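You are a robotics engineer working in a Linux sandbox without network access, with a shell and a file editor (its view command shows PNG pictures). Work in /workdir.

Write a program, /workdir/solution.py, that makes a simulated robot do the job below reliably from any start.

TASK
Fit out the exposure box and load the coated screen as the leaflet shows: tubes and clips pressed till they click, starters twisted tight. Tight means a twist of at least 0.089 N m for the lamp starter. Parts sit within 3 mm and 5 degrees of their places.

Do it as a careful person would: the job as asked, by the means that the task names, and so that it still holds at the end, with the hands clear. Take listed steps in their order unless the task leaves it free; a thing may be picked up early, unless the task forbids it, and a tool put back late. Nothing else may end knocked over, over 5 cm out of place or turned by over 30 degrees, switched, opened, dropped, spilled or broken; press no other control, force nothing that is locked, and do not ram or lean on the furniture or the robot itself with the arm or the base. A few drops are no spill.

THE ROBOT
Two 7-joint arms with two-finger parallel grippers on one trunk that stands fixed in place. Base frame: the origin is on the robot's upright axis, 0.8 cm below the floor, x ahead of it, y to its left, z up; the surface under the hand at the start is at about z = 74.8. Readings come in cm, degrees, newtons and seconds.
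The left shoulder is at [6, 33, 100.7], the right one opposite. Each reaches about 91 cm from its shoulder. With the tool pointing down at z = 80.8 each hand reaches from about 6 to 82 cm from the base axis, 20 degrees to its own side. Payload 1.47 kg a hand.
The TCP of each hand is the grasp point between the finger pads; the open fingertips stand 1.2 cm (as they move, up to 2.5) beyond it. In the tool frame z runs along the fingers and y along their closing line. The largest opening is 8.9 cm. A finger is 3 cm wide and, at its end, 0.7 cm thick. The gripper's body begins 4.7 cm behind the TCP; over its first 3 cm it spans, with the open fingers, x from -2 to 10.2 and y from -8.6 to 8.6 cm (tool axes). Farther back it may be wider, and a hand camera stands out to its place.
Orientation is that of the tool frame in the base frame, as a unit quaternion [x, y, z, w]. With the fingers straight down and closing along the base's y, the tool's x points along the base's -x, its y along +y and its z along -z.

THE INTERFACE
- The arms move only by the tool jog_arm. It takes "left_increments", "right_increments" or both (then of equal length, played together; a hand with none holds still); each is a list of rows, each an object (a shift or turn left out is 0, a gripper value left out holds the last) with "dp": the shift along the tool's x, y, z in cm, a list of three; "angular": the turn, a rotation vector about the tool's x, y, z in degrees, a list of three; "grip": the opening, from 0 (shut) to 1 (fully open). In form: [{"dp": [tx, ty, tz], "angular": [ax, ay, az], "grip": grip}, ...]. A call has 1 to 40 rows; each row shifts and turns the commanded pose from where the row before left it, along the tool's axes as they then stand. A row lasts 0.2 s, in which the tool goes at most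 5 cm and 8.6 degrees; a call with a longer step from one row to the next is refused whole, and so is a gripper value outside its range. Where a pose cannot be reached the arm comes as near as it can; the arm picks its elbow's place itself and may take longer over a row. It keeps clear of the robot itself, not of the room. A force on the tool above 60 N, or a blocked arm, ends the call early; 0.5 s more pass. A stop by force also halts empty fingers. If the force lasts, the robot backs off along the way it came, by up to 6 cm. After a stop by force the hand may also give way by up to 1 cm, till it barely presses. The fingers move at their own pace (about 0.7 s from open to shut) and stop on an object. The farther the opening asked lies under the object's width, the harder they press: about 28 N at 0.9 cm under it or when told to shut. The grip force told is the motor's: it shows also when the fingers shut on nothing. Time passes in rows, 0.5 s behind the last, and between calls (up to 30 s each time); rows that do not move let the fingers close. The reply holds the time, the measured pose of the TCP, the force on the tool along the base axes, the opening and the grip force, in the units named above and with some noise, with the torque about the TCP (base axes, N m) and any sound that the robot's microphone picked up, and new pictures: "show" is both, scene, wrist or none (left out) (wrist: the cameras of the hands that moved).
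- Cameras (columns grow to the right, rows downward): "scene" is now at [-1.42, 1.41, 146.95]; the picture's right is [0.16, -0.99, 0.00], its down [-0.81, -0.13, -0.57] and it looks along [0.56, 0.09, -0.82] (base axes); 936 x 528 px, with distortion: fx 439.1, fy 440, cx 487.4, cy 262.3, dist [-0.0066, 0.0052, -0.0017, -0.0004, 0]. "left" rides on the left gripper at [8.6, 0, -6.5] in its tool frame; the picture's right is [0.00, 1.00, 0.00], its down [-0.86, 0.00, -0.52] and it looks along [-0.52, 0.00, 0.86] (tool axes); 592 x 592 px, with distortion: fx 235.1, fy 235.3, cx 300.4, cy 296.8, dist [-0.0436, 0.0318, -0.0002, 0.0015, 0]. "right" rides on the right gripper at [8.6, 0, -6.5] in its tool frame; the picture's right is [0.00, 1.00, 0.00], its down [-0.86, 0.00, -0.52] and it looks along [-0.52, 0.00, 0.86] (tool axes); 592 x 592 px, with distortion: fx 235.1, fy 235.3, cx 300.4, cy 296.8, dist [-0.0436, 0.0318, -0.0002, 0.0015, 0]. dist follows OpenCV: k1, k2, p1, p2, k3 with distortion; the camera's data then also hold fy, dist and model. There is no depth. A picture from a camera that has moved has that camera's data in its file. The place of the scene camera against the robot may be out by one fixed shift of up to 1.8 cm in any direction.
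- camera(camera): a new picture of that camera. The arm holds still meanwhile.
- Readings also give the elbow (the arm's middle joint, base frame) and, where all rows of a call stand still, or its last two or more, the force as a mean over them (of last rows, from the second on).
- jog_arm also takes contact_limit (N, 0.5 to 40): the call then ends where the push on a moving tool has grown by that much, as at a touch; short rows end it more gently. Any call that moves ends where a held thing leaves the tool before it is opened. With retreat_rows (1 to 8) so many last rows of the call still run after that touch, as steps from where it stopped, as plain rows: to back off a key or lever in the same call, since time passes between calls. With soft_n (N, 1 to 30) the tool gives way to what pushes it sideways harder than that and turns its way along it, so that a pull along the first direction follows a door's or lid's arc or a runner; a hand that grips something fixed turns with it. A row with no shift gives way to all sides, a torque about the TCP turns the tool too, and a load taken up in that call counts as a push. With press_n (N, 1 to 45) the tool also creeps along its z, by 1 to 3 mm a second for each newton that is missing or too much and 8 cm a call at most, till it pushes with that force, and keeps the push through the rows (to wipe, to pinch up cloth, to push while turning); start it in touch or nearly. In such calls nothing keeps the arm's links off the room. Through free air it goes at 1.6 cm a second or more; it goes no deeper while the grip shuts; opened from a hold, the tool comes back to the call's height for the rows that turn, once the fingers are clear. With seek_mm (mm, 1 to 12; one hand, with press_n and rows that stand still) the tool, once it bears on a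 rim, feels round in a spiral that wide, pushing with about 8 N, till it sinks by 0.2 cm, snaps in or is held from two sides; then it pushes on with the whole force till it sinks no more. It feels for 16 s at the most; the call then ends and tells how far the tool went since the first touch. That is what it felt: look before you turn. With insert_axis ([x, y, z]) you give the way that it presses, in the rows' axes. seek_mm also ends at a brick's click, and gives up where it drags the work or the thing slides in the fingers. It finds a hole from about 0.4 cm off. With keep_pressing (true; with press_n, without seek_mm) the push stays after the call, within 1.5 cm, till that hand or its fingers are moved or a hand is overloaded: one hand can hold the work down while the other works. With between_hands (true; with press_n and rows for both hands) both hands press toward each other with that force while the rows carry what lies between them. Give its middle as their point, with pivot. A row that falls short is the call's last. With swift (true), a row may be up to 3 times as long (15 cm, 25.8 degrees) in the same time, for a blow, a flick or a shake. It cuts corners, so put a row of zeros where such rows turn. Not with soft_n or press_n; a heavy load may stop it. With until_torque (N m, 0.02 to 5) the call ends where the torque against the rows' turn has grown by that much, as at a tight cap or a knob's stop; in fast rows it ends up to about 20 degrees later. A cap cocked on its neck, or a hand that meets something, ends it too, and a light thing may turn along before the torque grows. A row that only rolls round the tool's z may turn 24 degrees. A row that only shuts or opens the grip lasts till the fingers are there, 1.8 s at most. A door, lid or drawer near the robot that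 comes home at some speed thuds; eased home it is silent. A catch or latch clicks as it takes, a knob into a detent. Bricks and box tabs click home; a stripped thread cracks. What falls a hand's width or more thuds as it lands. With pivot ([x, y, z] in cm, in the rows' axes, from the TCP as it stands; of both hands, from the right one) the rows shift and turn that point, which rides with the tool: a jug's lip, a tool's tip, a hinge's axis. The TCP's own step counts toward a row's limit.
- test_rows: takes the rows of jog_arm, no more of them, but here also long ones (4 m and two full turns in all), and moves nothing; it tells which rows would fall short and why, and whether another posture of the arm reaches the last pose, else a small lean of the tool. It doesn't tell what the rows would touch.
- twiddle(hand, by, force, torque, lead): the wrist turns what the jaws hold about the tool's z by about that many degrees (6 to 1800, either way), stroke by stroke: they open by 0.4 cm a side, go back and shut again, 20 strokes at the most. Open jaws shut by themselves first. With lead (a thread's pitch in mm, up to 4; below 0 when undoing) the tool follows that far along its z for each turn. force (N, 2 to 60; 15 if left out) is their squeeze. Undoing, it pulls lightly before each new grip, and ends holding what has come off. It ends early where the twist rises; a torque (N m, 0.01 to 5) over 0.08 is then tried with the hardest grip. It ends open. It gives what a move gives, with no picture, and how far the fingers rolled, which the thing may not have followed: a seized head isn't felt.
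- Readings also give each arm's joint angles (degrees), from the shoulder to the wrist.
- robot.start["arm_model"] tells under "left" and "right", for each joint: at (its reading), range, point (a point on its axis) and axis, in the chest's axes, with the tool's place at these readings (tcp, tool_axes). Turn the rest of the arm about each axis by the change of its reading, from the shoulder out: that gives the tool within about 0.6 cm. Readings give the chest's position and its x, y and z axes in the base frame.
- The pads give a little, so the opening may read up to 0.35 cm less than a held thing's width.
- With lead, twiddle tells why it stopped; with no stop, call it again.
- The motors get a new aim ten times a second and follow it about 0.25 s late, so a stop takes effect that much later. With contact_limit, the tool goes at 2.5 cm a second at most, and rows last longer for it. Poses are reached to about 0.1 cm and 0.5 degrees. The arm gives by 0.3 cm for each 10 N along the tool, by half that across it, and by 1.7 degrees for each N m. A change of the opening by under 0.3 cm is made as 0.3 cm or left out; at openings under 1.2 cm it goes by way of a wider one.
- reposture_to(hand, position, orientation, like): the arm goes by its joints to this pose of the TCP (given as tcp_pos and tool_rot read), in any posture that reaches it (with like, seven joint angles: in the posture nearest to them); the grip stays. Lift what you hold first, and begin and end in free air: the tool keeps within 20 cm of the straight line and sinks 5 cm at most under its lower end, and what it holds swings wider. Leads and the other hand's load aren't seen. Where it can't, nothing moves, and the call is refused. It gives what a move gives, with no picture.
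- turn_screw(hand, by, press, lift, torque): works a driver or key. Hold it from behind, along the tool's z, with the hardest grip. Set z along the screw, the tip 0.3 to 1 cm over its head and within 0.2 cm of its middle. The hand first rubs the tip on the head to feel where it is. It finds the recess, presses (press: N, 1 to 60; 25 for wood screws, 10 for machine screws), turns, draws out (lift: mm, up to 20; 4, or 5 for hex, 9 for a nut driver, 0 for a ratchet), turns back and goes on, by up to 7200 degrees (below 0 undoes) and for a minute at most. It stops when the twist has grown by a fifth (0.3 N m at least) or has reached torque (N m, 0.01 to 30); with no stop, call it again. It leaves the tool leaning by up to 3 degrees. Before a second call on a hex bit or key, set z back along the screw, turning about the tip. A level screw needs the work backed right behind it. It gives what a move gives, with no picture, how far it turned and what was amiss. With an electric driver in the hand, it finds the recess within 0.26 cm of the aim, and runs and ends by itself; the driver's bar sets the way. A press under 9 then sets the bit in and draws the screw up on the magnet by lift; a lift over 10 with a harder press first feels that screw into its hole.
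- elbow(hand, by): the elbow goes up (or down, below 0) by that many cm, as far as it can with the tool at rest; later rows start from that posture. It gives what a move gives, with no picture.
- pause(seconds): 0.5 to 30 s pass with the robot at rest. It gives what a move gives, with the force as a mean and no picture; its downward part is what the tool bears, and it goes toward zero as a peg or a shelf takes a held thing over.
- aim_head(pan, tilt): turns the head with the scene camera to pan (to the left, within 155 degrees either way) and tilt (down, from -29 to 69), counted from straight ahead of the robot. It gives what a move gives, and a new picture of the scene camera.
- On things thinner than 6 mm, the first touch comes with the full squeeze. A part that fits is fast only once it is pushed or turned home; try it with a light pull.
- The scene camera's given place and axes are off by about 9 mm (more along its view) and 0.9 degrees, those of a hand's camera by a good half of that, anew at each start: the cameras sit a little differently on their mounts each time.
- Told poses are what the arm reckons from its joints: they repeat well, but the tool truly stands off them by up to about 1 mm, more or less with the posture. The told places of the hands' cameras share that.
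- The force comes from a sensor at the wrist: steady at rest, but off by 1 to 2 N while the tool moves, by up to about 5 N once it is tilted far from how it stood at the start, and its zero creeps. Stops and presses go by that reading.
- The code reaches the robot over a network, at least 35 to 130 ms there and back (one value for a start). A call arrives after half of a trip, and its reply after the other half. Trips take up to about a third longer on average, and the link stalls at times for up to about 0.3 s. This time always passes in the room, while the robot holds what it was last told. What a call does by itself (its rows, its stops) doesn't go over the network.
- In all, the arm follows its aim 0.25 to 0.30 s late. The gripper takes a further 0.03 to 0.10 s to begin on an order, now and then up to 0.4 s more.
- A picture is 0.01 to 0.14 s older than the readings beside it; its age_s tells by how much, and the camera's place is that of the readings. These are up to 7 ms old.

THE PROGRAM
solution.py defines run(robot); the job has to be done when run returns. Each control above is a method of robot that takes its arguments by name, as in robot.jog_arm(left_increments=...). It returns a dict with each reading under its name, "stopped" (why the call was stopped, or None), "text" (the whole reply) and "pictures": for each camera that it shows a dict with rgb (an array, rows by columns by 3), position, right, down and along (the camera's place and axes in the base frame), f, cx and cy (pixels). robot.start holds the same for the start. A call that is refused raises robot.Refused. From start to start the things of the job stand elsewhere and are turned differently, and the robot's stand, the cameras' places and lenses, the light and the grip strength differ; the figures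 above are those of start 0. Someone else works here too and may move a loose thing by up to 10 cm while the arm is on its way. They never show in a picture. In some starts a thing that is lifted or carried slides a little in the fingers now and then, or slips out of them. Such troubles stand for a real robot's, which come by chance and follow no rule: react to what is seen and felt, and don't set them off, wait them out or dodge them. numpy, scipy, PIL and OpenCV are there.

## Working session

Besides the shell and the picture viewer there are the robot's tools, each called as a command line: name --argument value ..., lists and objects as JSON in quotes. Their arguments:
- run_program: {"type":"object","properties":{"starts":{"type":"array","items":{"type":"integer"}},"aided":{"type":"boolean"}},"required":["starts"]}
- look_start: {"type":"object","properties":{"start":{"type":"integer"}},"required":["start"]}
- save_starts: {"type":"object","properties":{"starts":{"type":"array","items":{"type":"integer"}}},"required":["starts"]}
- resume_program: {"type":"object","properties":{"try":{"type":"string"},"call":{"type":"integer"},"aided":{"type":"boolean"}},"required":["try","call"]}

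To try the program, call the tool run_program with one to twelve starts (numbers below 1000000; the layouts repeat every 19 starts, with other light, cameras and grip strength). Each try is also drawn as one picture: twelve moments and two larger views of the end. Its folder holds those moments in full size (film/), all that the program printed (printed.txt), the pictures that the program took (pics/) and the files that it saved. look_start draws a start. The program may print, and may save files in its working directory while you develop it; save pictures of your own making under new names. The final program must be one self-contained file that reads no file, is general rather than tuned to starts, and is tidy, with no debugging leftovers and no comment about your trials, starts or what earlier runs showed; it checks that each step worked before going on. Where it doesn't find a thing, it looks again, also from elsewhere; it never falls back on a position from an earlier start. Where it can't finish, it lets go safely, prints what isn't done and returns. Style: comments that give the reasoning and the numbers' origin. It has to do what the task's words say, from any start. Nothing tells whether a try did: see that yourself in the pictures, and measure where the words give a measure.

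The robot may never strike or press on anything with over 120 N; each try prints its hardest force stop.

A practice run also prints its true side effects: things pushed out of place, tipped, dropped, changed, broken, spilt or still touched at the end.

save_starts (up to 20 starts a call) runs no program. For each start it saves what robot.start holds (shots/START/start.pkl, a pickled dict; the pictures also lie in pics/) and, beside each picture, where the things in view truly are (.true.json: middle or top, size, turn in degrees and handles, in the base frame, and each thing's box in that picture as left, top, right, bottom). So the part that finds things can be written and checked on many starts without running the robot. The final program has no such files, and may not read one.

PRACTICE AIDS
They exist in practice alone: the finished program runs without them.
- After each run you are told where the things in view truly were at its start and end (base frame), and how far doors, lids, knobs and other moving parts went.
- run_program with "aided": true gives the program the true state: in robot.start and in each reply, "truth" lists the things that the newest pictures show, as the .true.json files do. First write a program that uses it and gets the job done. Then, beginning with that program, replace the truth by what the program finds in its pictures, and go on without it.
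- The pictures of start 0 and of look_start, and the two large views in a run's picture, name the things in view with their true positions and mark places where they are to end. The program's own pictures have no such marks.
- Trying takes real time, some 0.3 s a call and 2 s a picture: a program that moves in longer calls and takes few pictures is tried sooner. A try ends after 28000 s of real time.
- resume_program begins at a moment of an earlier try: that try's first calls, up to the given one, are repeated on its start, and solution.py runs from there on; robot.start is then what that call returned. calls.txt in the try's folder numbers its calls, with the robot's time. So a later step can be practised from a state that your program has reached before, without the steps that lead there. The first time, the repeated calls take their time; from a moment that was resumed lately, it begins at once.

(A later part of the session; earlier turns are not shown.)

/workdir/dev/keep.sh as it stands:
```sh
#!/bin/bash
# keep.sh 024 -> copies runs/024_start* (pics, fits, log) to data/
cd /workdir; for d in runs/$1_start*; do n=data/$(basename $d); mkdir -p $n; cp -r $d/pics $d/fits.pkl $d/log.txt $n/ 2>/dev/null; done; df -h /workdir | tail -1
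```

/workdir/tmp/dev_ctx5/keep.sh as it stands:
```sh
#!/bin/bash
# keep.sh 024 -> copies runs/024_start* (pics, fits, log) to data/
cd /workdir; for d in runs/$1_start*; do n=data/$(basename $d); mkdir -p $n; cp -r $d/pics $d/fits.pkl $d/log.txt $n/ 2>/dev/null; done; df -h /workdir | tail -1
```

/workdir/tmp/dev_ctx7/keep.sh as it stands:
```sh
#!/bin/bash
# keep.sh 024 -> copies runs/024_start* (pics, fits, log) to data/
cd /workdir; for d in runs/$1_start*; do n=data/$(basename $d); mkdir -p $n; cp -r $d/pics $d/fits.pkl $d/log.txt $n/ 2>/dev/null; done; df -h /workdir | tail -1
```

run_program --starts '[79,80,81,82,83,84,85,86,87,88,89,90]' --aided true

```text
start 79: the program ran to its end; ended at 1484 s after 880 calls; force stops 0; side effects: none; picture: runs/041_start79/film.png
truly, at the start (base frame, cm): exposure box middle [62.5, 14.6, 77.5], turned 156.0 degrees; acrylic pane middle [66.2, 56.3, 75.7], turned -105.0 degrees; coated screen middle [88.9, 53.0, 75.3], turned 80.0 degrees; pressure pad middle [72.2, -24.0, 77.0], turned -104.0 degrees; steel weight middle [65.1, -11.4, 77.3], turned 76.0 degrees; steel weight middle [64.1, -20.7, 77.3], turned -105.0 degrees; lamp tube middle [41.5, -16.4, 75.5], turned -104.0 degrees; lamp tube middle [46.1, -17.5, 75.5], turned -104.0 degrees; lamp tube middle [50.7, -18.6, 75.5], turned -104.0 degrees; lamp starter middle [57.9, -8.2, 75.3], turned -12.0 degrees; lamp starter middle [58.0, -14.2, 76.0], turned 76.0 degrees; lamp starter middle [56.7, -19.4, 76.0], turned 76.0 degrees; pane clip middle [55.3, -25.1, 75.1], turned 76.0 degrees; pane clip middle [49.3, -33.1, 75.1], turned -7.0 degrees; pane clip middle [61.6, -26.7, 75.1], turned 76.0 degrees; pane clip middle [55.2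, -42.1, 74.5], turned 48.0 degrees
truly, at the end (base frame, cm): exposure box middle [62.5, 14.6, 77.5], turned 156.0 degrees; acrylic pane middle [62.5, 14.5, 81.3], turned 156.0 degrees; coated screen middle [62.5, 14.5, 81.4], turned -24.0 degrees; pressure pad middle [62.6, 14.6, 83.2], turned -25.0 degrees; steel weight middle [69.9, 11.2, 86.6], turned 81.0 degrees; steel weight middle [55.3, 18.0, 86.6], turned -99.0 degrees; lamp tube middle [67.8, 19.0, 76.7], turned -24.0 degrees; lamp tube middle [62.6, 7.7, 76.7], turned -24.0 degrees; lamp starter middle [53.9, 25.3, 77.4], turned -48.0 degrees; lamp starter middle [48.8, 14.0, 77.4], turned 52.0 degrees; lamp starter middle [51.4, 19.7, 77.4], turned 52.0 degrees; pane clip middle [77.9, 22.0, 81.3], turned 110.0 degrees; pane clip middle [57.9, 31.1, 81.3], turned 7.0 degrees; pane clip middle [47.0, 7.3, 81.3], turned 112.0 degrees; pane clip middle [67.1, -1.8, 81.3], turned 88.0 degrees
All parts are fitted.
calls 880 pics 107 time 1484 cpu 106

start 80: the program ran to its end; ended at 1226 s after 761 calls; force stops 0; side effects: none; picture: runs/041_start80/film.png
truly, at the start (base frame, cm): exposure box middle [62.3, -2.3, 78.7], turned -12.0 degrees; acrylic pane middle [62.4, 35.8, 76.9], turned -99.0 degrees; coated screen middle [85.1, 32.1, 76.5], turned -99.0 degrees; pressure pad middle [71.5, -41.7, 78.2], turned -130.0 degrees; steel weight middle [61.3, -27.5, 78.5], turned 76.0 degrees; steel weight middle [59.3, -35.3, 78.5], turned 76.0 degrees; lamp tube middle [37.7, -32.5, 76.7], turned -104.0 degrees; lamp tube middle [42.3, -33.6, 76.7], turned -104.0 degrees; lamp tube middle [46.9, -34.7, 76.7], turned -104.0 degrees; lamp starter middle [55.7, -21.3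, 76.2], turned 45.0 degrees; lamp starter middle [54.2, -30.3, 77.2], turned 76.0 degrees; lamp starter middle [52.9, -35.5, 77.2], turned 76.0 degrees; pane clip middle [41.7, -18.6, 76.2], turned -63.0 degrees; pane clip middle [51.9, -48.7, 76.3], turned -94.0 degrees; pane clip middle [57.8, -42.8, 76.3], turned 76.0 degrees; pane clip middle [58.5, -60.7, 75.7], turned 40.0 degrees
truly, at the end (base frame, cm): exposure box middle [62.2, -2.2, 78.7], turned -12.0 degrees; acrylic pane middle [62.1, -2.3, 82.5], turned -12.0 degrees; coated screen middle [62.2, -2.3, 82.6], turned 168.0 degrees; pressure pad middle [62.3, -2.3, 84.4], turned 168.0 degrees; steel weight middle [70.2, -3.9, 87.8], turned 48.0 degrees; steel weight middle [54.5, -0.6, 87.8], turned 110.0 degrees; lamp tube middle [58.0, -7.7, 77.9], turned 168.0 degrees; lamp tube middle [60.6, 4.4, 77.9], turned 168.0 degrees; lamp tube middle [59.3, -1.6, 77.9], turned 169.0 degrees; lamp starter middle [75.4, 1.3, 78.6], turned -62.0 degrees; pane clip middle [75.7, 8.3, 82.4], turned 8.0 degrees; pane clip middle [48.8, -12.8, 82.4], turned -60.0 degrees; pane clip middle [70.3, -17.3, 82.4], turned 126.0 degrees; pane clip middle [54.2, 12.8, 82.4], turned 116.0 degrees; lamp board middle [53.9, -36.5, 75.6], turned -104.0 degrees
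All parts are fitted.
calls 761 pics 99 time 1226 cpu 105

start 81: the program ran to its end; ended at 1430 s after 863 calls; force stops 0; side effects: none; picture: runs/041_start81/film.png
truly, at the start (base frame, cm): exposure box middle [59.7, 11.4, 77.5], turned 167.0 degrees; acrylic pane middle [64.9, 55.7, 75.7], turned -103.0 degrees; coated screen middle [91.5, 50.2, 75.3], turned -110.0 degrees; pressure pad middle [71.0, -33.6, 76.9], turned -45.0 degrees; steel weight middle [58.8, -12.4, 77.3], turned 75.0 degrees; steel weight middle [57.2, -18.4, 77.3], turned -89.0 degrees; lamp tube middle [35.3, -17.2, 75.5], turned -105.0 degrees; lamp tube middle [39.8, -18.3, 75.5], turned -105.0 degrees; lamp tube middle [44.4, -19.5, 75.5], turned -105.0 degrees; lamp starter middle [53.1, -9.9, 76.0], turned 75.0 degrees; lamp starter middle [52.5, -16.1, 75.2], turned 72.0 degrees; lamp starter middle [50.4, -20.4, 76.0], turned 75.0 degrees; pane clip middle [48.9, -26.1, 75.1], turned 75.0 degrees; pane clip middle [36.8, -32.6, 75.0], turned -79.0 degrees; pane clip middle [54.1, -28.0, 75.1], turned -4.0 degrees; pane clip middle [53.6, -33.8, 75.1], turned 75.0 degrees
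truly, at the end (base frame, cm): exposure box middle [59.7, 11.3, 77.5], turned 167.0 degrees; acrylic pane middle [59.6, 11.3, 81.3], turned 167.0 degrees; coated screen middle [59.7, 11.4, 81.4], turned 167.0 degrees; pressure pad middle [59.7, 11.4, 83.2], turned -13.0 degrees; steel weight middle [67.5, 9.5, 86.6], turned 92.0 degrees; steel weight middle [52.0, 13.2, 86.6], turned -58.0 degrees; lamp tube middle [64.0, 16.7, 76.7], turned -12.0 degrees; lamp tube middle [62.6, 10.7, 76.7], turned -13.0 degrees; lamp tube middle [61.2, 4.6, 76.7], turned -13.0 degrees; lamp starter middle [49.2, 20.1, 77.4], turned 48.0 degrees; lamp starter middle [46.4, 8.0, 77.4], turned -4.0 degrees; pane clip middle [73.3, 21.7, 81.2], turned 123.0 degrees; pane clip middle [51.9, 26.5, 81.2], turned -35.0 degrees; pane clip middle [67.5, -3.9, 81.2], turned 27.0 degrees; pane clip middle [46.1, 1.0, 81.2], turned 117.0 degrees
All parts are fitted.
calls 863 pics 103 time 1430 cpu 101

start 82: the program ran to its end; ended at 1677 s after 1000 calls; force stops 0; side effects: none; picture: runs/041_start82/film.png
truly, at the start (base frame, cm): exposure box middle [54.8, 21.5, 78.8], turned -93.0 degrees; acrylic pane middle [51.7, 62.2, 77.1], turned 85.0 degrees; coated screen middle [82.8, 67.4, 76.6], turned 57.0 degrees; pressure pad middle [77.9, -20.8, 78.3], turned -50.0 degrees; steel weight middle [62.0, -3.9, 78.7], turned 84.0 degrees; steel weight middle [61.2, -11.8, 78.7], turned 84.0 degrees; lamp tube middle [39.5, -12.2, 76.8], turned -96.0 degrees; lamp tube middle [44.1, -12.7, 76.8], turned -96.0 degrees; lamp tube middle [48.8, -13.1, 76.8], turned -96.0 degrees; lamp starter middle [55.9, -2.3, 77.3], turned 84.0 degrees; lamp starter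 middle [57.0, -6.6, 76.6], turned 79.0 degrees; lamp starter middle [56.5, -10.9, 76.6], turned 93.0 degrees; pane clip middle [54.6, -17.3, 76.5], turned 45.0 degrees; pane clip middle [47.1, -27.6, 76.4], turned -58.0 degrees; pane clip middle [60.8, -19.5, 76.5], turned 84.0 degrees; pane clip middle [57.4, -34.4, 75.9], turned -96.0 degrees
truly, at the end (base frame, cm): exposure box middle [54.8, 21.5, 78.8], turned -94.0 degrees; acrylic pane middle [54.7, 21.5, 82.7], turned 87.0 degrees; coated screen middle [54.8, 21.5, 82.7], turned 86.0 degrees; pressure pad middle [54.8, 21.5, 84.6], turned 86.0 degrees; steel weight middle [54.3, 13.4, 87.9], turned 96.0 degrees; steel weight middle [55.3, 29.4, 87.9], turned 126.0 degrees; lamp tube middle [48.8, 24.9, 78.1], turned -93.0 degrees; lamp tube middle [61.2, 24.1, 78.1], turned -93.0 degrees; lamp starter middle [47.8, 9.7, 78.8], turned 5.0 degrees; lamp starter middle [60.2, 8.9, 78.8], turned 6.0 degrees; pane clip middle [67.2, 9.7, 82.6], turned 72.0 degrees; pane clip middle [42.4, 33.3, 82.6], turned -74.0 degrees; pane clip middle [68.5, 31.6, 82.6], turned 124.0 degrees; pane clip middle [41.0, 11.3, 82.6], turned -41.0 degrees
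pane clip: the pane clip is not where it was
All parts are fitted.
calls 1000 pics 120 time 1677 cpu 129

start 83: the program ran to its end; ended at 1232 s after 767 calls; force stops 0; side effects: none; picture: runs/041_start83/film.png
truly, at the start (base frame, cm): exposure box middle [56.5, 11.4, 77.5], turned -90.0 degrees; acrylic pane middle [47.2, 51.2, 75.8], turned -87.0 degrees; coated screen middle [70.1, 52.5, 75.3], turned -87.0 degrees; pressure pad middle [71.7, -22.2, 77.0], turned -90.0 degrees; steel weight middle [61.7, -11.6, 77.4], turned 90.0 degrees; steel weight middle [62.4, -22.0, 77.4], turned 140.0 degrees; lamp tube middle [40.1, -22.1, 75.5], turned -90.0 degrees; lamp tube middle [44.8, -22.1, 75.5], turned -90.0 degrees; lamp tube middle [49.5, -22.1, 75.5], turned -90.0 degrees; lamp starter middle [36.3, -26.6, 75.3], turned 90.0 degrees; lamp starter middle [55.5, -16.0, 76.0], turned 90.0 degrees; lamp starter middle [55.5, -21.4, 76.0], turned 90.0 degrees; pane clip middle [55.9, -11.1, 75.2], turned -62.0 degrees; pane clip middle [52.6, -37.1, 74.9], turned -71.0 degrees; pane clip middle [63.7, -31.5, 75.2], turned 9.0 degrees; pane clip middle [72.4, -43.1, 74.6], turned -145.0 degrees
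truly, at the end (base frame, cm): exposure box middle [56.4, 11.2, 77.5], turned -91.0 degrees; acrylic pane middle [56.4, 11.3, 81.4], turned -91.0 degrees; coated screen middle [56.4, 11.4, 81.4], turned -91.0 degrees; pressure pad middle [56.4, 11.3, 83.3], turned -91.0 degrees; steel weight middle [56.7, 19.3, 86.6], turned 119.0 degrees; steel weight middle [56.4, 3.3, 86.6], turned 154.0 degrees; lamp tube middle [62.6, 14.2, 76.7], turned -91.0 degrees; lamp tube middle [50.2, 14.3, 76.7], turned -91.0 degrees; lamp starter middle [62.4, -1.0, 77.4], turned -10.0 degrees; lamp starter middle [50.0, -0.9, 77.4], turned 74.0 degrees; pane clip middle [69.6, 22.1, 81.3], turned -18.0 degrees; pane clip middle [43.4, 22.4, 81.3], turned 80.0 degrees; pane clip middle [43.2, 0.4, 81.3], turned 53.0 degrees; pane clip middle [69.4, 0.1, 81.3], turned -100.0 degrees; pane board middle [56.6, 51.7, 73.9], turned -87.0 degrees
All parts are fitted.
calls 767 pics 97 time 1232 cpu 99

start 84: the program ran to its end; ended at 1268 s after 772 calls; force stops 0; side effects: none; picture: runs/041_start84/film.png
truly, at the start (base frame, cm): exposure box middle [50.6, 17.7, 78.8], turned -92.0 degrees; acrylic pane middle [46.4, 55.2, 77.1], turned -93.0 degrees; coated screen middle [74.1, 55.6, 76.6], turned -62.0 degrees; pressure pad middle [76.7, -21.7, 78.1], turned -109.0 degrees; steel weight middle [63.7, -10.1, 78.7], turned 130.0 degrees; steel weight middle [58.5, -16.6, 78.7], turned 86.0 degrees; lamp tube middle [36.7, -17.4, 76.8], turned -94.0 degrees; lamp tube middle [41.4, -17.7, 76.8], turned -94.0 degrees; lamp tube middle [46.1, -18.1, 76.8], turned -94.0 degrees; lamp starter middle [41.9, -4.0, 76.6], turned 24.0 degrees; lamp starter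 middle [52.6, -12.5, 77.3], turned 86.0 degrees; lamp starter middle [52.1, -17.9, 77.3], turned 86.0 degrees; pane clip middle [51.7, -23.8, 76.5], turned 86.0 degrees; pane clip middle [51.3, -32.1, 76.5], turned -51.0 degrees; pane clip middle [63.3, -24.5, 76.5], turned 41.0 degrees; pane clip middle [57.4, -32.7, 76.5], turned 123.0 degrees
truly, at the end (base frame, cm): exposure box middle [50.6, 17.7, 78.8], turned -92.0 degrees; acrylic pane middle [50.5, 17.7, 82.7], turned -92.0 degrees; coated screen middle [50.6, 17.8, 82.7], turned -92.0 degrees; pressure pad middle [50.6, 17.7, 84.6], turned -92.0 degrees; steel weight middle [50.4, 9.7, 87.9], turned 158.0 degrees; steel weight middle [50.9, 25.7, 87.9], turned 129.0 degrees; lamp tube middle [44.5, 20.9, 78.0], turned -92.0 degrees; lamp tube middle [56.9, 20.4, 78.0], turned -92.0 degrees; lamp starter middle [50.2, 5.5, 78.7], turned 7.0 degrees; lamp starter middle [44.0, 5.7, 78.7], turned 54.0 degrees; lamp starter middle [56.4, 5.3, 78.7], turned 61.0 degrees; pane clip middle [64.1, 28.2, 82.6], turned 118.0 degrees; pane clip middle [37.1, 7.1, 82.6], turned -1.0 degrees; pane clip middle [37.9, 29.1, 82.6], turned 36.0 degrees; pane clip middle [63.3, 6.2, 82.6], turned 79.0 degrees; pane board middle [55.8, 54.6, 75.2], turned -93.0 degrees
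All parts are fitted.
calls 772 pics 91 time 1268 cpu 87

start 85: the program ran to its end; ended at 1392 s after 883 calls; force stops 0; side effects: none; picture: runs/041_start85/film.png
truly, at the start (base frame, cm): exposure box middle [49.8, 25.2, 77.3], turned -75.0 degrees; acrylic pane middle [34.3, 64.1, 75.5], turned -76.0 degrees; coated screen middle [60.9, 75.9, 75.1], turned -40.0 degrees; pressure pad middle [81.8, -3.1, 76.6], turned -23.0 degrees; steel weight middle [60.7, 2.3, 77.1], turned 101.0 degrees; steel weight middle [61.0, -4.2, 77.1], turned -170.0 degrees; lamp tube middle [41.4, -12.1, 75.3], turned -79.0 degrees; lamp tube middle [46.0, -11.2, 75.3], turned -79.0 degrees; lamp tube middle [50.6, -10.3, 75.3], turned -79.0 degrees; lamp starter middle [54.4, 2.1, 75.8], turned 101.0 degrees; lamp starter middle [53.0, -3.7, 75.1], turned 11.0 degrees; lamp starter middle [56.4, -8.5, 75.8], turned 101.0 degrees; pane clip middle [57.5, -14.3, 74.9], turned 101.0 degrees; pane clip middle [50.2, -25.7, 74.7], turned -156.0 degrees; pane clip middle [65.0, -12.3, 74.9], turned 34.0 degrees; pane clip middle [66.9, -27.8, 74.3], turned -44.0 degrees
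truly, at the end (base frame, cm): exposure box middle [49.7, 25.3, 77.3], turned -75.0 degrees; acrylic pane middle [49.7, 25.3, 81.1], turned -75.0 degrees; coated screen middle [49.8, 25.4, 81.2], turned -75.0 degrees; pressure pad middle [49.8, 25.4, 83.0], turned -75.0 degrees; steel weight middle [51.9, 17.6, 86.4], turned 116.0 degrees; steel weight middle [47.8, 33.0, 86.4], turned -141.0 degrees; lamp tube middle [54.9, 29.8, 76.5], turned -75.0 degrees; lamp tube middle [43.0, 26.6, 76.5], turned -75.0 degrees; lamp starter middle [58.9, 15.1, 77.2], turned -69.0 degrees; lamp starter middle [46.9, 11.9, 77.2], turned 85.0 degrees; pane clip middle [65.2, 18.0, 81.1], turned 139.0 degrees; pane clip middle [59.5, 39.3, 81.1], turned -7.0 degrees; pane clip middle [34.2, 32.5, 81.1], turned 110.0 degrees; pane clip middle [39.9, 11.3, 81.1], turned 17.0 degrees; pane board middle [43.4, 66.3, 73.7], turned -76.0 degrees
All parts are fitted.
calls 883 pics 103 time 1392 cpu 106

start 86: the program ran to its end; ended at 1451 s after 844 calls; force stops 0; side effects: none; picture: runs/041_start86/film.png
truly, at the start (base frame, cm): exposure box middle [51.5, 25.8, 78.7], turned -83.0 degrees; acrylic pane middle [40.5, 65.8, 76.9], turned -87.0 degrees; coated screen middle [71.7, 68.6, 76.5], turned -169.0 degrees; pressure pad middle [72.7, -8.7, 78.2], turned -87.0 degrees; steel weight middle [62.2, 1.3, 78.5], turned 93.0 degrees; steel weight middle [62.6, -6.7, 78.5], turned 93.0 degrees; lamp tube middle [41.1, -10.3, 76.7], turned -87.0 degrees; lamp tube middle [45.8, -10.1, 76.7], turned -87.0 degrees; lamp tube middle [50.5, -9.8, 76.7], turned -87.0 degrees; lamp starter middle [57.8, 6.2, 76.1], turned -153.0 degrees; lamp starter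 middle [56.9, -3.7, 76.4], turned 101.0 degrees; lamp starter middle [56.5, -8.8, 77.2], turned 93.0 degrees; pane clip middle [57.3, -15.7, 76.3], turned -50.0 degrees; pane clip middle [60.3, -23.3, 76.3], turned 171.0 degrees; pane clip middle [63.3, -14.4, 76.3], turned 93.0 degrees; pane clip middle [71.4, -31.8, 75.7], turned 154.0 degrees
truly, at the end (base frame, cm): exposure box middle [51.5, 25.8, 78.7], turned -83.0 degrees; acrylic pane middle [51.5, 25.8, 82.5], turned -83.0 degrees; coated screen middle [51.5, 25.8, 82.6], turned 97.0 degrees; pressure pad middle [51.5, 25.8, 84.4], turned -84.0 degrees; steel weight middle [50.6, 33.7, 87.8], turned 129.0 degrees; steel weight middle [52.6, 17.8, 87.8], turned 99.0 degrees; lamp tube middle [45.0, 28.1, 77.9], turned -83.0 degrees; lamp tube middle [57.3, 29.6, 77.9], turned -83.0 degrees; lamp starter middle [46.8, 13.0, 78.6], turned -59.0 degrees; lamp starter middle [59.1, 14.5, 78.6], turned 70.0 degrees; pane clip middle [65.8, 16.5, 82.5], turned -14.0 degrees; pane clip middle [37.2, 35.2, 82.5], turned 149.0 degrees; pane clip middle [63.2, 38.3, 82.5], turned 130.0 degrees; pane clip middle [39.8, 13.3, 82.5], turned -153.0 degrees; pane board middle [49.9, 66.3, 75.1], turned -87.0 degrees
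All parts are fitted.
calls 844 pics 100 time 1451 cpu 97

start 87: the program ran to its end; ended at 1754 s after 1011 calls; force stops 0; side effects: none; picture: runs/041_start87/film.png
truly, at the start (base frame, cm): exposure box middle [46.9, 26.7, 77.0], turned -76.0 degrees; acrylic pane middle [30.6, 61.9, 75.2], turned -75.0 degrees; coated screen middle [52.8, 67.8, 74.8], turned -75.0 degrees; pressure pad middle [79.0, -3.4, 76.4], turned -111.0 degrees; steel weight middle [58.9, 7.9, 76.8], turned -173.0 degrees; steel weight middle [61.8, -3.0, 76.8], turned 104.0 degrees; lamp tube middle [41.5, -10.9, 75.0], turned -76.0 degrees; lamp tube middle [46.0, -9.7, 75.0], turned -76.0 degrees; lamp tube middle [50.6, -8.5, 75.0], turned -76.0 degrees; lamp starter middle [53.5, 4.1, 75.5], turned 104.0 degrees; lamp starter middle [53.0, -2.0, 74.8], turned 29.0 degrees; lamp starter middle [56.2, -6.3, 75.5], turned 104.0 degrees; pane clip middle [66.3, -11.7, 74.6], turned -157.0 degrees; pane clip middle [47.6, -24.6, 74.4], turned 69.0 degrees; pane clip middle [60.2, -17.4, 74.6], turned 69.0 degrees; pane clip middle [67.7, -31.2, 74.0], turned -167.0 degrees
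truly, at the end (base frame, cm): exposure box middle [37.2, 14.8, 77.0], turned -58.0 degrees; acrylic pane middle [37.2, 14.9, 80.8], turned -58.0 degrees; coated screen middle [37.1, 15.0, 80.9], turned 122.0 degrees; pressure pad middle [37.2, 14.9, 82.7], turned -58.0 degrees; steel weight middle [33.1, 21.8, 86.1], turned -124.0 degrees; steel weight middle [41.5, 8.1, 86.1], turned 130.0 degrees; lamp tube middle [40.9, 20.6, 76.2], turned -58.0 degrees; lamp tube middle [30.3, 14.1, 76.2], turned -58.0 degrees; lamp starter middle [43.6, 4.5, 76.9], turned 91.0 degrees; lamp starter middle [48.9, 7.7, 76.9], turned -52.0 degrees; lamp starter middle [38.3, 1.2, 76.9], turned 106.0 degrees; pane clip middle [20.2, 17.3, 80.8], turned -55.0 degrees; pane clip middle [42.5, 31.1, 80.8], turned 97.0 degrees; pane clip middle [54.1, 12.4, 80.8], turned 144.0 degrees; pane clip middle [31.8, -1.4, 80.8], turned -90.0 degrees; pane board middle [40.4, 62.2, 73.4], turned -77.0 degrees
coated screen: the coated screen slipped out of the fingers
coated screen: the coated screen slipped out of the fingers
coated screen: the coated screen slipped out of the fingers
coated screen: the coated screen slipped out of the fingers
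All parts are fitted.
calls 1011 pics 141 time 1754 cpu 181

start 88: the program ran to its end; ended at 1064 s after 671 calls; force stops 0; side effects: none; picture: runs/041_start88/film.png
truly, at the start (base frame, cm): exposure box middle [55.0, 1.0, 78.5], turned 171.0 degrees; acrylic pane middle [51.3, 47.0, 76.7], turned -98.0 degrees; coated screen middle [82.5, 39.3, 76.3], turned 165.0 degrees; pressure pad middle [66.7, -39.1, 77.9], turned 65.0 degrees; steel weight middle [53.2, -19.8, 78.3], turned 80.0 degrees; steel weight middle [51.9, -27.7, 78.3], turned 80.0 degrees; lamp tube middle [30.1, -26.5, 76.5], turned -100.0 degrees; lamp tube middle [34.8, -27.3, 76.5], turned -100.0 degrees; lamp tube middle [39.4, -28.1, 76.5], turned -100.0 degrees; lamp starter middle [47.3, -17.8, 77.0], turned 80.0 degrees; lamp starter middle [46.4, -23.1, 77.0], turned 80.0 degrees; lamp starter middle [45.5, -28.4, 77.0], turned 80.0 degrees; pane clip middle [44.5, -34.2, 76.1], turned 80.0 degrees; pane clip middle [43.4, -40.4, 76.1], turned 80.0 degrees; pane clip middle [55.1, -35.0, 76.1], turned -80.0 degrees; pane clip middle [53.3, -44.4, 76.1], turned -15.0 degrees
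truly, at the end (base frame, cm): exposure box middle [55.0, 1.0, 78.5], turned 171.0 degrees; acrylic pane middle [54.9, 0.9, 82.3], turned -9.0 degrees; coated screen middle [55.0, 1.0, 82.4], turned 170.0 degrees; pressure pad middle [55.1, 1.1, 84.2], turned -10.0 degrees; steel weight middle [63.0, -0.3, 87.6], turned 101.0 degrees; steel weight middle [47.4, 2.5, 87.6], turned 116.0 degrees; lamp tube middle [56.9, -5.6, 77.7], turned -9.0 degrees; lamp tube middle [58.0, 0.5, 77.7], turned -9.0 degrees; lamp tube middle [59.0, 6.6, 77.7], turned -9.0 degrees; lamp starter middle [44.0, 9.1, 78.4], turned 71.0 degrees; lamp starter middle [41.9, -3.1, 78.4], turned 86.0 degrees; pane clip middle [68.0, 12.2, 82.3], turned 177.0 degrees; pane clip middle [63.7, -13.7, 82.3], turned 117.0 degrees; pane clip middle [46.3, 15.7, 82.3], turned -28.0 degrees; pane clip middle [42.0, -10.1, 82.3], turned 35.0 degrees; lamp board middle [46.5, -29.3, 75.4], turned -100.0 degrees
All parts are fitted.
calls 671 pics 90 time 1064 cpu 87

start 89: the program ran to its end; ended at 1491 s after 949 calls; force stops 0; side effects: none; picture: runs/041_start89/film.png
truly, at the start (base frame, cm): exposure box middle [62.2, 8.9, 77.0], turned -99.0 degrees; acrylic pane middle [55.5, 50.0, 75.2], turned -98.0 degrees; coated screen middle [81.3, 48.7, 74.8], turned 91.0 degrees; pressure pad middle [77.5, -33.5, 76.4], turned 51.0 degrees; steel weight middle [68.8, -14.3, 76.8], turned -22.0 degrees; steel weight middle [60.9, -24.2, 76.8], turned 83.0 degrees; lamp tube middle [39.2, -23.8, 75.0], turned -97.0 degrees; lamp tube middle [43.8, -24.4, 75.0], turned -97.0 degrees; lamp tube middle [48.5, -25.1, 75.0], turned -97.0 degrees; lamp starter middle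 [57.4, -36.9, 74.7], turned 120.0 degrees; lamp starter middle [55.3, -19.8, 75.5], turned 83.0 degrees; lamp starter middle [55.9, -24.7, 74.7], turned 105.0 degrees; pane clip middle [53.8, -31.0, 74.6], turned 83.0 degrees; pane clip middle [47.0, -38.9, 74.6], turned -16.0 degrees; pane clip middle [60.2, -31.8, 74.6], turned 83.0 degrees; pane clip middle [60.7, -46.9, 74.0], turned 74.0 degrees
truly, at the end (base frame, cm): exposure box middle [62.2, 8.9, 77.0], turned -99.0 degrees; acrylic pane middle [62.2, 8.9, 80.8], turned -99.0 degrees; coated screen middle [62.2, 8.9, 80.9], turned -99.0 degrees; pressure pad middle [62.3, 8.8, 82.7], turned 80.0 degrees; steel weight middle [64.0, 16.7, 86.3], turned 30.0 degrees; steel weight middle [61.0, 1.0, 86.1], turned 101.0 degrees; lamp tube middle [62.7, 11.9, 76.2], turned -99.0 degrees; lamp tube middle [68.8, 10.9, 76.2], turned -99.0 degrees; lamp tube middle [56.6, 12.8, 76.2], turned -99.0 degrees; lamp starter middle [54.2, -2.2, 76.9], turned -51.0 degrees; pane clip middle [76.9, 17.7, 80.7], turned 112.0 degrees; pane clip middle [73.4, -4.0, 80.7], turned 110.0 degrees; pane clip middle [51.0, 21.8, 80.7], turned 65.0 degrees; pane clip middle [47.5, 0.1, 80.7], turned 125.0 degrees
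coated screen: the coated screen is not in its place
All parts are fitted.
calls 949 pics 114 time 1491 cpu 111

start 90: the program ran to its end; ended at 1252 s after 774 calls; force stops 0; side effects: none; picture: runs/041_start90/film.png
truly, at the start (base frame, cm): exposure box middle [57.6, 32.6, 78.4], turned -84.0 degrees; acrylic pane middle [44.7, 72.0, 76.6], turned -87.0 degrees; coated screen middle [75.4, 78.4, 76.2], turned -13.0 degrees; pressure pad middle [83.9, 0.1, 77.8], turned 180.0 degrees; steel weight middle [65.3, 8.8, 78.2], turned 94.0 degrees; steel weight middle [65.8, 0.8, 78.2], turned 94.0 degrees; lamp tube middle [44.4, -3.1, 76.4], turned -86.0 degrees; lamp tube middle [49.1, -2.8, 76.4], turned -86.0 degrees; lamp tube middle [53.8, -2.5, 76.4], turned -86.0 degrees; lamp starter middle [59.1, 9.4, 76.9], turned 94.0 degrees; lamp starter middle [59.4, 4.0, 76.9], turned 94.0 degrees; lamp starter middle [59.7, -1.4, 76.9], turned 94.0 degrees; pane clip middle [60.1, -7.3, 76.0], turned 94.0 degrees; pane clip middle [57.6, -17.0, 75.9], turned 151.0 degrees; pane clip middle [66.6, -6.9, 76.0], turned 94.0 degrees; pane clip middle [68.2, -12.3, 76.0], turned 151.0 degrees
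truly, at the end (base frame, cm): exposure box middle [57.5, 32.6, 78.4], turned -84.0 degrees; acrylic pane middle [57.5, 32.6, 82.2], turned 96.0 degrees; coated screen middle [57.6, 32.7, 82.3], turned -84.0 degrees; pressure pad middle [57.5, 32.7, 84.1], turned 96.0 degrees; steel weight middle [58.3, 24.7, 87.5], turned 100.0 degrees; steel weight middle [56.7, 40.5, 87.5], turned 130.0 degrees; lamp tube middle [63.4, 36.2, 77.6], turned -84.0 degrees; lamp tube middle [57.2, 35.6, 77.6], turned -84.0 degrees; lamp tube middle [51.0, 34.9, 77.6], turned -84.0 degrees; lamp starter middle [52.6, 19.8, 78.3], turned 67.0 degrees; pane clip middle [43.4, 42.2, 82.2], turned 134.0 degrees; pane clip middle [69.4, 44.9, 82.2], turned -152.0 degrees; pane clip middle [71.7, 23.0, 82.2], turned 104.0 degrees; pane clip middle [45.6, 20.3, 82.2], turned -173.0 degrees; pane board middle [54.1, 72.5, 74.8], turned -87.0 degrees
pane clip: the pane clip is not where it was
All parts are fitted.
calls 774 pics 99 time 1252 cpu 98
```

```bash
cd /workdir && dev/keep.sh 041; sed -n '/===== coated/,/===== pressure/p' runs/041_start87/log.txt | grep -v -E "fit (coated|steel|pressure)" | cut -c1-210
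```

```text
/dev/vda        252G   15G   67G  18% /
[714 1175 p75]  ===== coated screen
[714 1175 p75]  pick coated screen@[52.87 67.73 73.75] opt(left c0.6 lean0 op4.1 [52.87 67.73 73.75]) opt(left c0.5 lean0 op4.1 [46.85 26.72 79.72])
[727 1196 p77]   close_on left coated screen@[52.86 67.75 73.61] 
[728 1197 p77]    => w 2.51 F [1.2 0.1 0.2] j [-33.  51. -22.  79.  21.  54. -44.]
[730 1199 p78]   in hand coated screen step [ 0.03 -0.    0.1 ] [ 8.4 -0.2 -0. ] share 0.58 was err [ 0.07 -0.2   1.99] tilt 8 now err [ 0.04 -0.   -0.11] tilt 8
[730 1199 p78]   => True WEIGHT coated screen 4.8 w 2.64
[730 1199 p78]  place opt(left c0.5 lean0 op4.1 [46.85 26.72 79.72]) P[0.  0.  0.5]
[731 1203 p78]   STOPPED jog_arm  the held thing left the tool; the commanded pose is now the measured 
[731 1203 p78]   TROUBLE the coated screen slipped out of the fingers
[731 1203 p78]  empty_hands
[731 1203 p78]  look_again coated screen
[737 1219 p81]   review  
[737 1219 p81]    fit exposure box 2 step [ 0.06 -0.15 -0.   -0.    0.   -0.15] share 0.79 err [ 0.03 -0.22 -0.08]
[737 1219 p81]    find coated screen 1 [0.87 0.86 0.56 0.56 0.49 0.49 0.42]
[737 1219 p81]    => pad[79.  -3.4 73.6] wei[59.   7.9 73.8] wei[61.9 -3.  73.8] scr[52.2 68.4 73.6]
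[737 1219 p81]  pick coated screen@[52.23 68.42 73.59] opt(left c0.6 lean0 op4.1 [52.23 68.42 73.59]) opt(left c0.5 lean0 op4.1 [46.91 26.57 79.72])
[750 1243 p83]   close_on left coated screen@[52.25 68.41 73.64] 
[751 1244 p83]    => w 2.48 F [-0.99 -0.39 -0.3 ] j [-37.  49. -17.  81.  16.  52. -41.]
[753 1247 p84]   in hand coated screen step [0.03 0.01 0.16] [ 5.4 -0.1 -0. ] share 0.67 was err [ 0.01 -0.14  1.44] tilt 6 now err [ 0.03 -0.03 -0.02] tilt 6
[753 1247 p84]   => True WEIGHT coated screen 5.7 w 2.64
[753 1247 p84]  place opt(left c0.5 lean0 op4.1 [46.91 26.57 79.72]) P[0.  0.  0.5]
[754 1251 p84]   STOPPED jog_arm  the held thing left the tool; the commanded pose is now the measured 
[754 1251 p84]   TROUBLE the coated screen slipped out of the fingers
[754 1251 p84]  empty_hands
[754 1251 p84]  look_again coated screen
[760 1268 p87]   review  
[760 1268 p87]    fit exposure box 2 step [-0.03  0.07 -0.   -0.    0.   -0.04] share 0.75 err [ 0.   -0.14 -0.08]
[760 1268 p87]    find coated screen 1 [0.81 0.79 0.52 0.46 0.45 0.42 0.41]
[760 1268 p87]    => pad[79.  -3.4 73.6] wei[59.   7.9 73.8] wei[61.9 -3.  73.8] scr[54.  63.3 73.6]
[760 1268 p87]  pick coated screen@[53.95 63.33 73.58] opt(left c0.6 lean0 op4.1 [53.95 63.33 73.58]) opt(left c1.0 lean0 op4.1 [46.88 26.64 79.72])
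[773 1292 p89]   close_on left coated screen@[53.96 63.29 73.62] 
[774 1293 p89]    => w 2.51 F [-0.49  0.89  0.01] j [-36.  45. -11.  87.   9.  50. -36.]
[776 1296 p90]   in hand coated screen step [0.05 0.01 0.05] [ 8.5 -0.5  0.1] share 0.55 was err [-0.02 -0.18  1.99] tilt 8 now err [-0.05  0.02 -0.08] tilt 8
[776 1296 p90]   => True WEIGHT coated screen 5.0 w 2.64
[776 1296 p90]  place opt(left c1.0 lean0 op4.1 [46.88 26.64 79.72]) P[0.  0.  0.5]
[777 1300 p90]   STOPPED jog_arm  the held thing left the tool; the commanded pose is now the measured 
[777 1300 p90]   TROUBLE the coated screen slipped out of the fingers
[777 1300 p90]  empty_hands
[777 1300 p90]  look_again coated screen
[783 1316 p93]   review  
[783 1316 p93]    fit exposure box 2 step [-0.04 -0.49 -0.   -0.    0.   -0.78] share 0.71 err [-0.04 -0.03 -0.08]
[783 1316 p93]    find coated screen 1 [0.91 0.9  0.64 0.57 0.56 0.55 0.53]
[783 1316 p93]    => pad[79.  -3.4 73.6] wei[59.   7.9 73.8] wei[61.9 -3.  73.8] scr[54.4 61.9 73.6]
[783 1316 p93]  pick coated screen@[54.42 61.9  73.61] opt(left c1.0 lean0 op4.1 [54.42 61.9  73.61]) opt(left c0.6 lean0 op4.1 [46.84 26.15 79.72])
[796 1338 p95]   close_on left coated screen@[54.4  61.88 73.61] 
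[797 1339 p95]    => w 2.48 F [-0.  -1.4 -0.1] j [-23.  51. -25.  80.  24.  54. 126.]
[799 1341 p96]   in hand coated screen step [ 0.03 -0.02  0.21] [-7.5 -0.5 -0. ] share 0.80 was err [ 0.06 -0.14  1.92] tilt 8 now err [ 0.03  0.   -0.08] tilt 8
[799 1341 p96]   => True WEIGHT coated screen 4.7 w 2.64
[799 1341 p96]  place opt(left c0.6 lean0 op4.1 [46.84 26.15 79.72]) P[0.  0.  0.5]
[800 1349 p96]   STOPPED jog_arm  the held thing left the tool; the commanded pose is now the measured 
[800 1349 p96]   TROUBLE the coated screen slipped out of the fingers
[800 1349 p96]  empty_hands
[800 1349 p96]  look_again coated screen
[806 1367 p99]   review  
[806 1367 p99]    fit exposure box 3 step [ 0.28  0.3   0.    0.    0.   -0.92] share 0.04 err [ 9.84 11.56 -0.08]
[806 1367 p99]    fit exposure box 3 step [ 0.58 -0.1  -0.    0.   -0.    5.66] share 0.13 err [22.14 13.17 -0.08]
[806 1367 p99]    fit exposure box 3 step [ 0.51  0.51 -0.    0.   -0.   -0.81] share 0.04 err [22.07 17.78 -0.08]
[806 1367 p99]    fit exposure box 3 step [-0.58  0.01 -0.   -0.   -0.   -2.09] share 0.04 err [ 8.99  9.27 -0.08]
[806 1367 p99]    fit exposure box 3 step [-0.13  0.2   0.   -0.   -0.   -0.54] share 0.03 err [-1.57  9.47 -0.08]
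[806 1367 p99]    find coated screen 0 [0.68 0.56 0.43 0.4  0.24 0.19 0.11]
[806 1367 p99]    => pad[79.  -3.4 73.6] wei[59.   7.9 73.8] wei[61.9 -3.  73.8]
[837 1454 p113]   review  
[837 1454 p113]    fit exposure box 9 step [-0.16  0.02  0.    0.    0.   -0.79] share 0.03 err [ 9.4  11.28 -0.08]
[837 1454 p113]    fit exposure box 9 step [ 0.49 -0.25  0.    0.   -0.   -2.72] share 0.75 err [ 0.06  0.02 -0.08]
[837 1454 p113]    find coated screen 1 [0.81 0.81 0.59 0.57 0.57 0.53 0.48]
[837 1454 p113]    find steel weight 2 [0.72 0.72 0.67 0.66 0.28 0.27 0.26]
[837 1454 p113]    => pad[78.3 -5.4 73.6] scr[55.2 44.4 73.5] wei[57.2  0.3 73.8] wei[61.4 -7.9 73.8]
[837 1454 p113]  pick coated screen@[55.15 44.43 73.52] opt(left c0.2 lean3 op4.1 [55.15 44.43 73.52]) opt(left c1.3 lean0 op4.1 [37.31 14.92 79.72])
[852 1505 p115]   close_on left coated screen@[55.09 44.43 73.49] 
[853 1506 p115]    => w 2.51 F [ 1.01 -0.3   0.11] j [-17.  23.  -2. 123.  -4.  34.   8.]
[855 1509 p116]   in hand coated screen step [-0.    0.01  0.01] [ 0.5  0.3 -0.1] share 0.62 was err [ 0.08 -0.   -0.02] tilt 3 now err [ 0.09 -0.   -0.09] tilt 3
[855 1509 p116]   => True WEIGHT coated screen 5.2 w 2.48
[855 1509 p116]  place opt(left c1.3 lean0 op4.1 [37.31 14.92 79.72]) P[0.  0.  0.5]
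[857 1517 p117]   in hand coated screen step [0.13 0.01 0.21] [-0.9  0.5  0. ] share 0.76 was err [-0.01 -0.02  0.01] now err [ 0.05 -0.14 -0.11]
[857 1517 p117]   fit exposure box 1 step [-0.04 -0.04 -0.   -0.    0.    0.11] share 0.47 err [ 0.01 -0.03 -0.08]
[859 1520 p118]   in hand coated screen step [ 0.01 -0.01  0.01] [ 0.2 -0.1 -0.1] share 0.77 was err [ 0.03 -0.22 -0.16] tilt 2 now err [ 0.05 -0.23 -0.19] tilt 2
[859 1520 p118]   fit exposure box 2 step [-0.05  0.03  0.02 -0.    0.    0.06] share 0.50 err [-0.03  0.   -0.06]
[863 1524 p118]   lay_in left P[42.45 18.22 82.96]
[863 1524 p118]    press P[42.45 18.22 82.96] 6.69
[870 1533 p118]     => 0.05 F [ 2.08 -1.36  7.81] click False
[884 1550 p118]    => True off [-0.06 -0.05 -0.24] F [-1.71 -1.77 10.71] M [ 0.08  0.35 -0.01] -0.18:1.6/2.5 -0.23:3.6/4.8 -0.18:6.8/2.7 -0.17:7.2/5.0 -0.16:6.1/5.8 -0.23:2.5/5.9 -0.21:2.7/9.6 -0.25:3.2/8.6 -0.
[888 1555 p118]   check_laid left coated screen@[37.22 14.91 79.74] P[0.  0.  0.5]
[891 1559 p120]    fit exposure box 2 step [ 0.03 -0.    0.   -0.   -0.   -0.05] share 0.71 err [-0.   -0.   -0.06]
[891 1559 p120]  ===== pressure pad
```

```bash
cd /workdir && sed -n '/===== steel/,$p' runs/041_start89/log.txt | cut -c1-230; grep -c unwind runs/041*/log.txt | grep -v ":0"
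```

```text
[865 1352 p99]  ===== steel weight
[865 1352 p99]  pick steel weight@[ 60.98 -24.3   73.77] opt(right c0.0 lean0 op4.0 [ 60.98 -24.3   73.77]) opt(right c0.0 lean0 op4.0 [60.91  0.9  82.93])
[867 1358 p100]   fit steel weight 1 step [-0.04  0.02 -0.    0.13 -0.34  0.  ] share 0.56 err [ 0.03 -0.09  0.07]
[870 1362 p101]   fit steel weight 1 step [-0.    0.05 -0.02  0.23 -0.17  0.01] share 0.50 err [ 0.01 -0.05  0.05]
[870 1362 p101]   fit steel weight 2 step [ 0.03 -0.08 -0.13 -0.58 -1.59 -0.  ] share 0.58 err [-0.05 -0.1  -0.08]
[870 1362 p101]   fit steel weight 2 step [ 0.   -0.01  0.04  0.   -0.    0.  ] share 0.52 err [ 0.   -0.11 -0.04]
[876 1368 p101]   close_on right steel weight@[ 60.9  -24.31  73.66] 
[877 1370 p101]    => w 2.36 F [-0.5   1.81  0.  ] j [ 25.  29. -17. 107.  11.  46. -13.]
[878 1371 p101]   => True WEIGHT steel weight 5.0 w 2.36
[878 1371 p101]  place opt(right c0.0 lean0 op4.0 [60.91  0.9  82.93]) P[8. 0. 3.]
[880 1374 p102]   in hand steel weight step [0. 0. 0.] [-0.  0.  0.] share 0.14 was err [ 0.02 -0.12 -0.07] tilt 1 now err [ 0.02 -0.12 -0.07] tilt 1
[880 1374 p102]   fit exposure box 1 step [ 0.04  0.01  0.   -0.   -0.   -0.04] share 0.81 err [ 0.1  -0.06 -0.03]
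[882 1378 p103]   in hand steel weight step [ 0.  0. -0.] [-0. -0.  0.] share 0.07 was err [-0.06 -0.1  -0.17] tilt 1 now err [-0.06 -0.1  -0.17] tilt 1
[882 1378 p103]   fit exposure box 2 step [-0.    0.01 -0.01 -0.   -0.   -0.02] share 0.73 err [ 0.1  -0.05 -0.04]
[886 1382 p103]   lay_in right P[60.91  0.96 89.68]
[886 1382 p103]    press P[60.91  0.96 89.68] 6.49
[892 1389 p103]     => -0.10 F [-0.37  1.32  7.21] click False
[892 1389 p103]    => True off [-0.02  0.06 -0.1 ] F [-0.37  1.32  7.21] M [-0.15 -0.08 -0.01] 
[895 1393 p103]   check_laid right steel weight@[60.94  0.92 82.93] P[ 8. -0.  3.]
[898 1396 p105]    fit exposure box 2 step [ 0.   -0.02 -0.   -0.   -0.   -0.  ] share 0.76 err [ 0.1  -0.07 -0.04]
[898 1396 p105]    fit pressure pad 2 step [-0.    0.02  0.   -0.   -0.    0.05] share 0.77 err [ 0.04 -0.    0.03]
[898 1396 p105]    fit steel weight 2 step [ 0.05  0.05  0.07  0.35 -0.15  0.  ] share 0.50 err [-0.01 -0.05  0.  ]
[898 1396 p105]  pick steel weight@[ 68.77 -14.39  73.73] opt(left c2.0 lean24 op4.0 [ 68.77 -14.39  73.73]) opt(left c2.1 lean24 op4.0 [63.74 16.68 82.93])
[902 1415 p106]   fit steel weight 1 step [ 0.01  0.1  -0.   -0.08  0.23 -0.  ] share 0.66 err [-0.01  0.01  0.02]
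[905 1419 p107]   fit steel weight 1 step [ 0.02  0.07 -0.    0.02 -0.2   0.  ] share 0.51 err [-0.    0.09  0.02]
[905 1419 p107]   fit steel weight 2 step [-0.01 -0.03 -0.11 -0.35 -0.08  0.  ] share 0.57 err [-0.02  0.07 -0.09]
[905 1419 p107]   fit steel weight 2 step [ 0.    0.01  0.   -0.   -0.    0.  ] share 0.59 err [-0.02  0.07 -0.09]
[913 1427 p107]   close_on left steel weight@[ 68.78 -14.23  73.61] 
[914 1428 p107]    => w 2.36 F [0.59 0.   0.09] j [36. 60.  3. 61. -9. 36. 13.]
[915 1429 p107]   => True WEIGHT steel weight 5.1 w 2.36
[915 1429 p107]  place opt(left c2.1 lean24 op4.0 [63.74 16.68 82.93]) P[-8.  0.  3.]
[917 1435 p108]   in hand steel weight step [0. 0. 0.] [-0.  0.  0.] share 0.13 was err [-0.06  0.08 -0.07] tilt 1 now err [-0.06  0.08 -0.07] tilt 1
[917 1435 p108]   fit exposure box 1 step [-0.11  0.03  0.03 -0.    0.    0.05] share 0.71 err [-0.01 -0.04 -0.  ]
[919 1438 p109]   in hand steel weight step [-0.    0.   -0.09] [-0.  -8.1 -0. ] share 0.42 was err [-0.01  0.03 -0.07] tilt 1 now err [-0.39 -0.11  0.08] tilt 1
[919 1438 p109]   fit exposure box 2 step [-0.   -0.01  0.   -0.    0.   -0.  ] share 0.71 err [-0.01 -0.05  0.  ]
[923 1444 p109]   lay_in left P[63.2  16.57 89.87]
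[923 1444 p109]    press P[63.2  16.57 89.87] 6.60
[928 1449 p109]     => 0.22 F [1.1  0.09 9.  ] click False
[935 1457 p109]    => True off [ 0.02 -0.08  0.21] F [-4.5   2.94  8.89] M [0.16 0.11 0.08] 0.23:2.7/8.6 0.25:2.3/8.4 0.27:2.7/7.1 0.24:3.2/5.9 0.22:0.2/7.5 0.20:3.6/8.5 0.21:5.4/8.9
[939 1462 p109]   check_laid left steel weight@[63.62 16.7  82.97] P[-8.  0.  3.]
[942 1466 p111]    fit exposure box 2 step [ 0.03 -0.02 -0.02  0.    0.   -0.03] share 0.76 err [ 0.02 -0.06 -0.02]
[942 1466 p111]    fit pressure pad 2 step [ 0.04 -0.02  0.   -0.    0.   -0.01] share 0.65 err [-0.   -0.02  0.05]
[942 1466 p111]    fit steel weight 2 step [-0.02  0.03 -0.01 -0.22  0.35 -0.  ] share 0.45 err [-0.31  0.   -0.25] tilt 8
[942 1466 p111]  inspect
[948 1484 p114]   fit exposure box 3 step [-0.    0.   -0.01 -0.    0.   -0.02] share 0.72 err [ 0.02 -0.06 -0.03]
[948 1484 p114]   fit pane clip 3 step [-0.02 -0.01  0.07 -0.17  0.01 -0.  ] share 0.91 err [ 0.   -0.02  0.11]
[948 1484 p114]   fit pane clip 3 step [-0.05  0.04 -0.    0.12  0.1   0.  ] share 0.95 err [-0.    0.03  0.03]
[948 1484 p114]   fit pane clip 3 step [ 0.01 -0.03  0.01 -0.23 -0.14 -0.  ] share 0.95 err [-0.01 -0.14  0.05]
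[948 1484 p114]   fit pane clip 3 step [ 0.    0.02 -0.01  0.17 -0.22 -0.  ] share 0.93 err [ 0.01 -0.08  0.03]
[948 1484 p114]   fit coated screen 3 step [ 0.04 -0.03 -0.03  0.05  0.1  -0.13] share 0.92 err [-0.03 -0.09 -0.06]
[948 1484 p114]   fit pressure pad 3 step [ 0.03  0.    0.   -0.93  0.22 -0.06] share 0.77 err [0.03 0.03 0.04]
[948 1484 p114]   fit steel weight 3 step [0.06 0.01 0.06 0.08 0.   0.  ] share 0.66 err [-0.02 -0.01  0.  ]
[948 1484 p114]   fit steel weight 3 step [ 0.02 -0.01  0.23  0.2  -0.18  0.  ] share 0.38 err [-0.31 -0.03 -0.03] tilt 8
runs/041_start83/log.txt:1
runs/041_start85/log.txt:1
```

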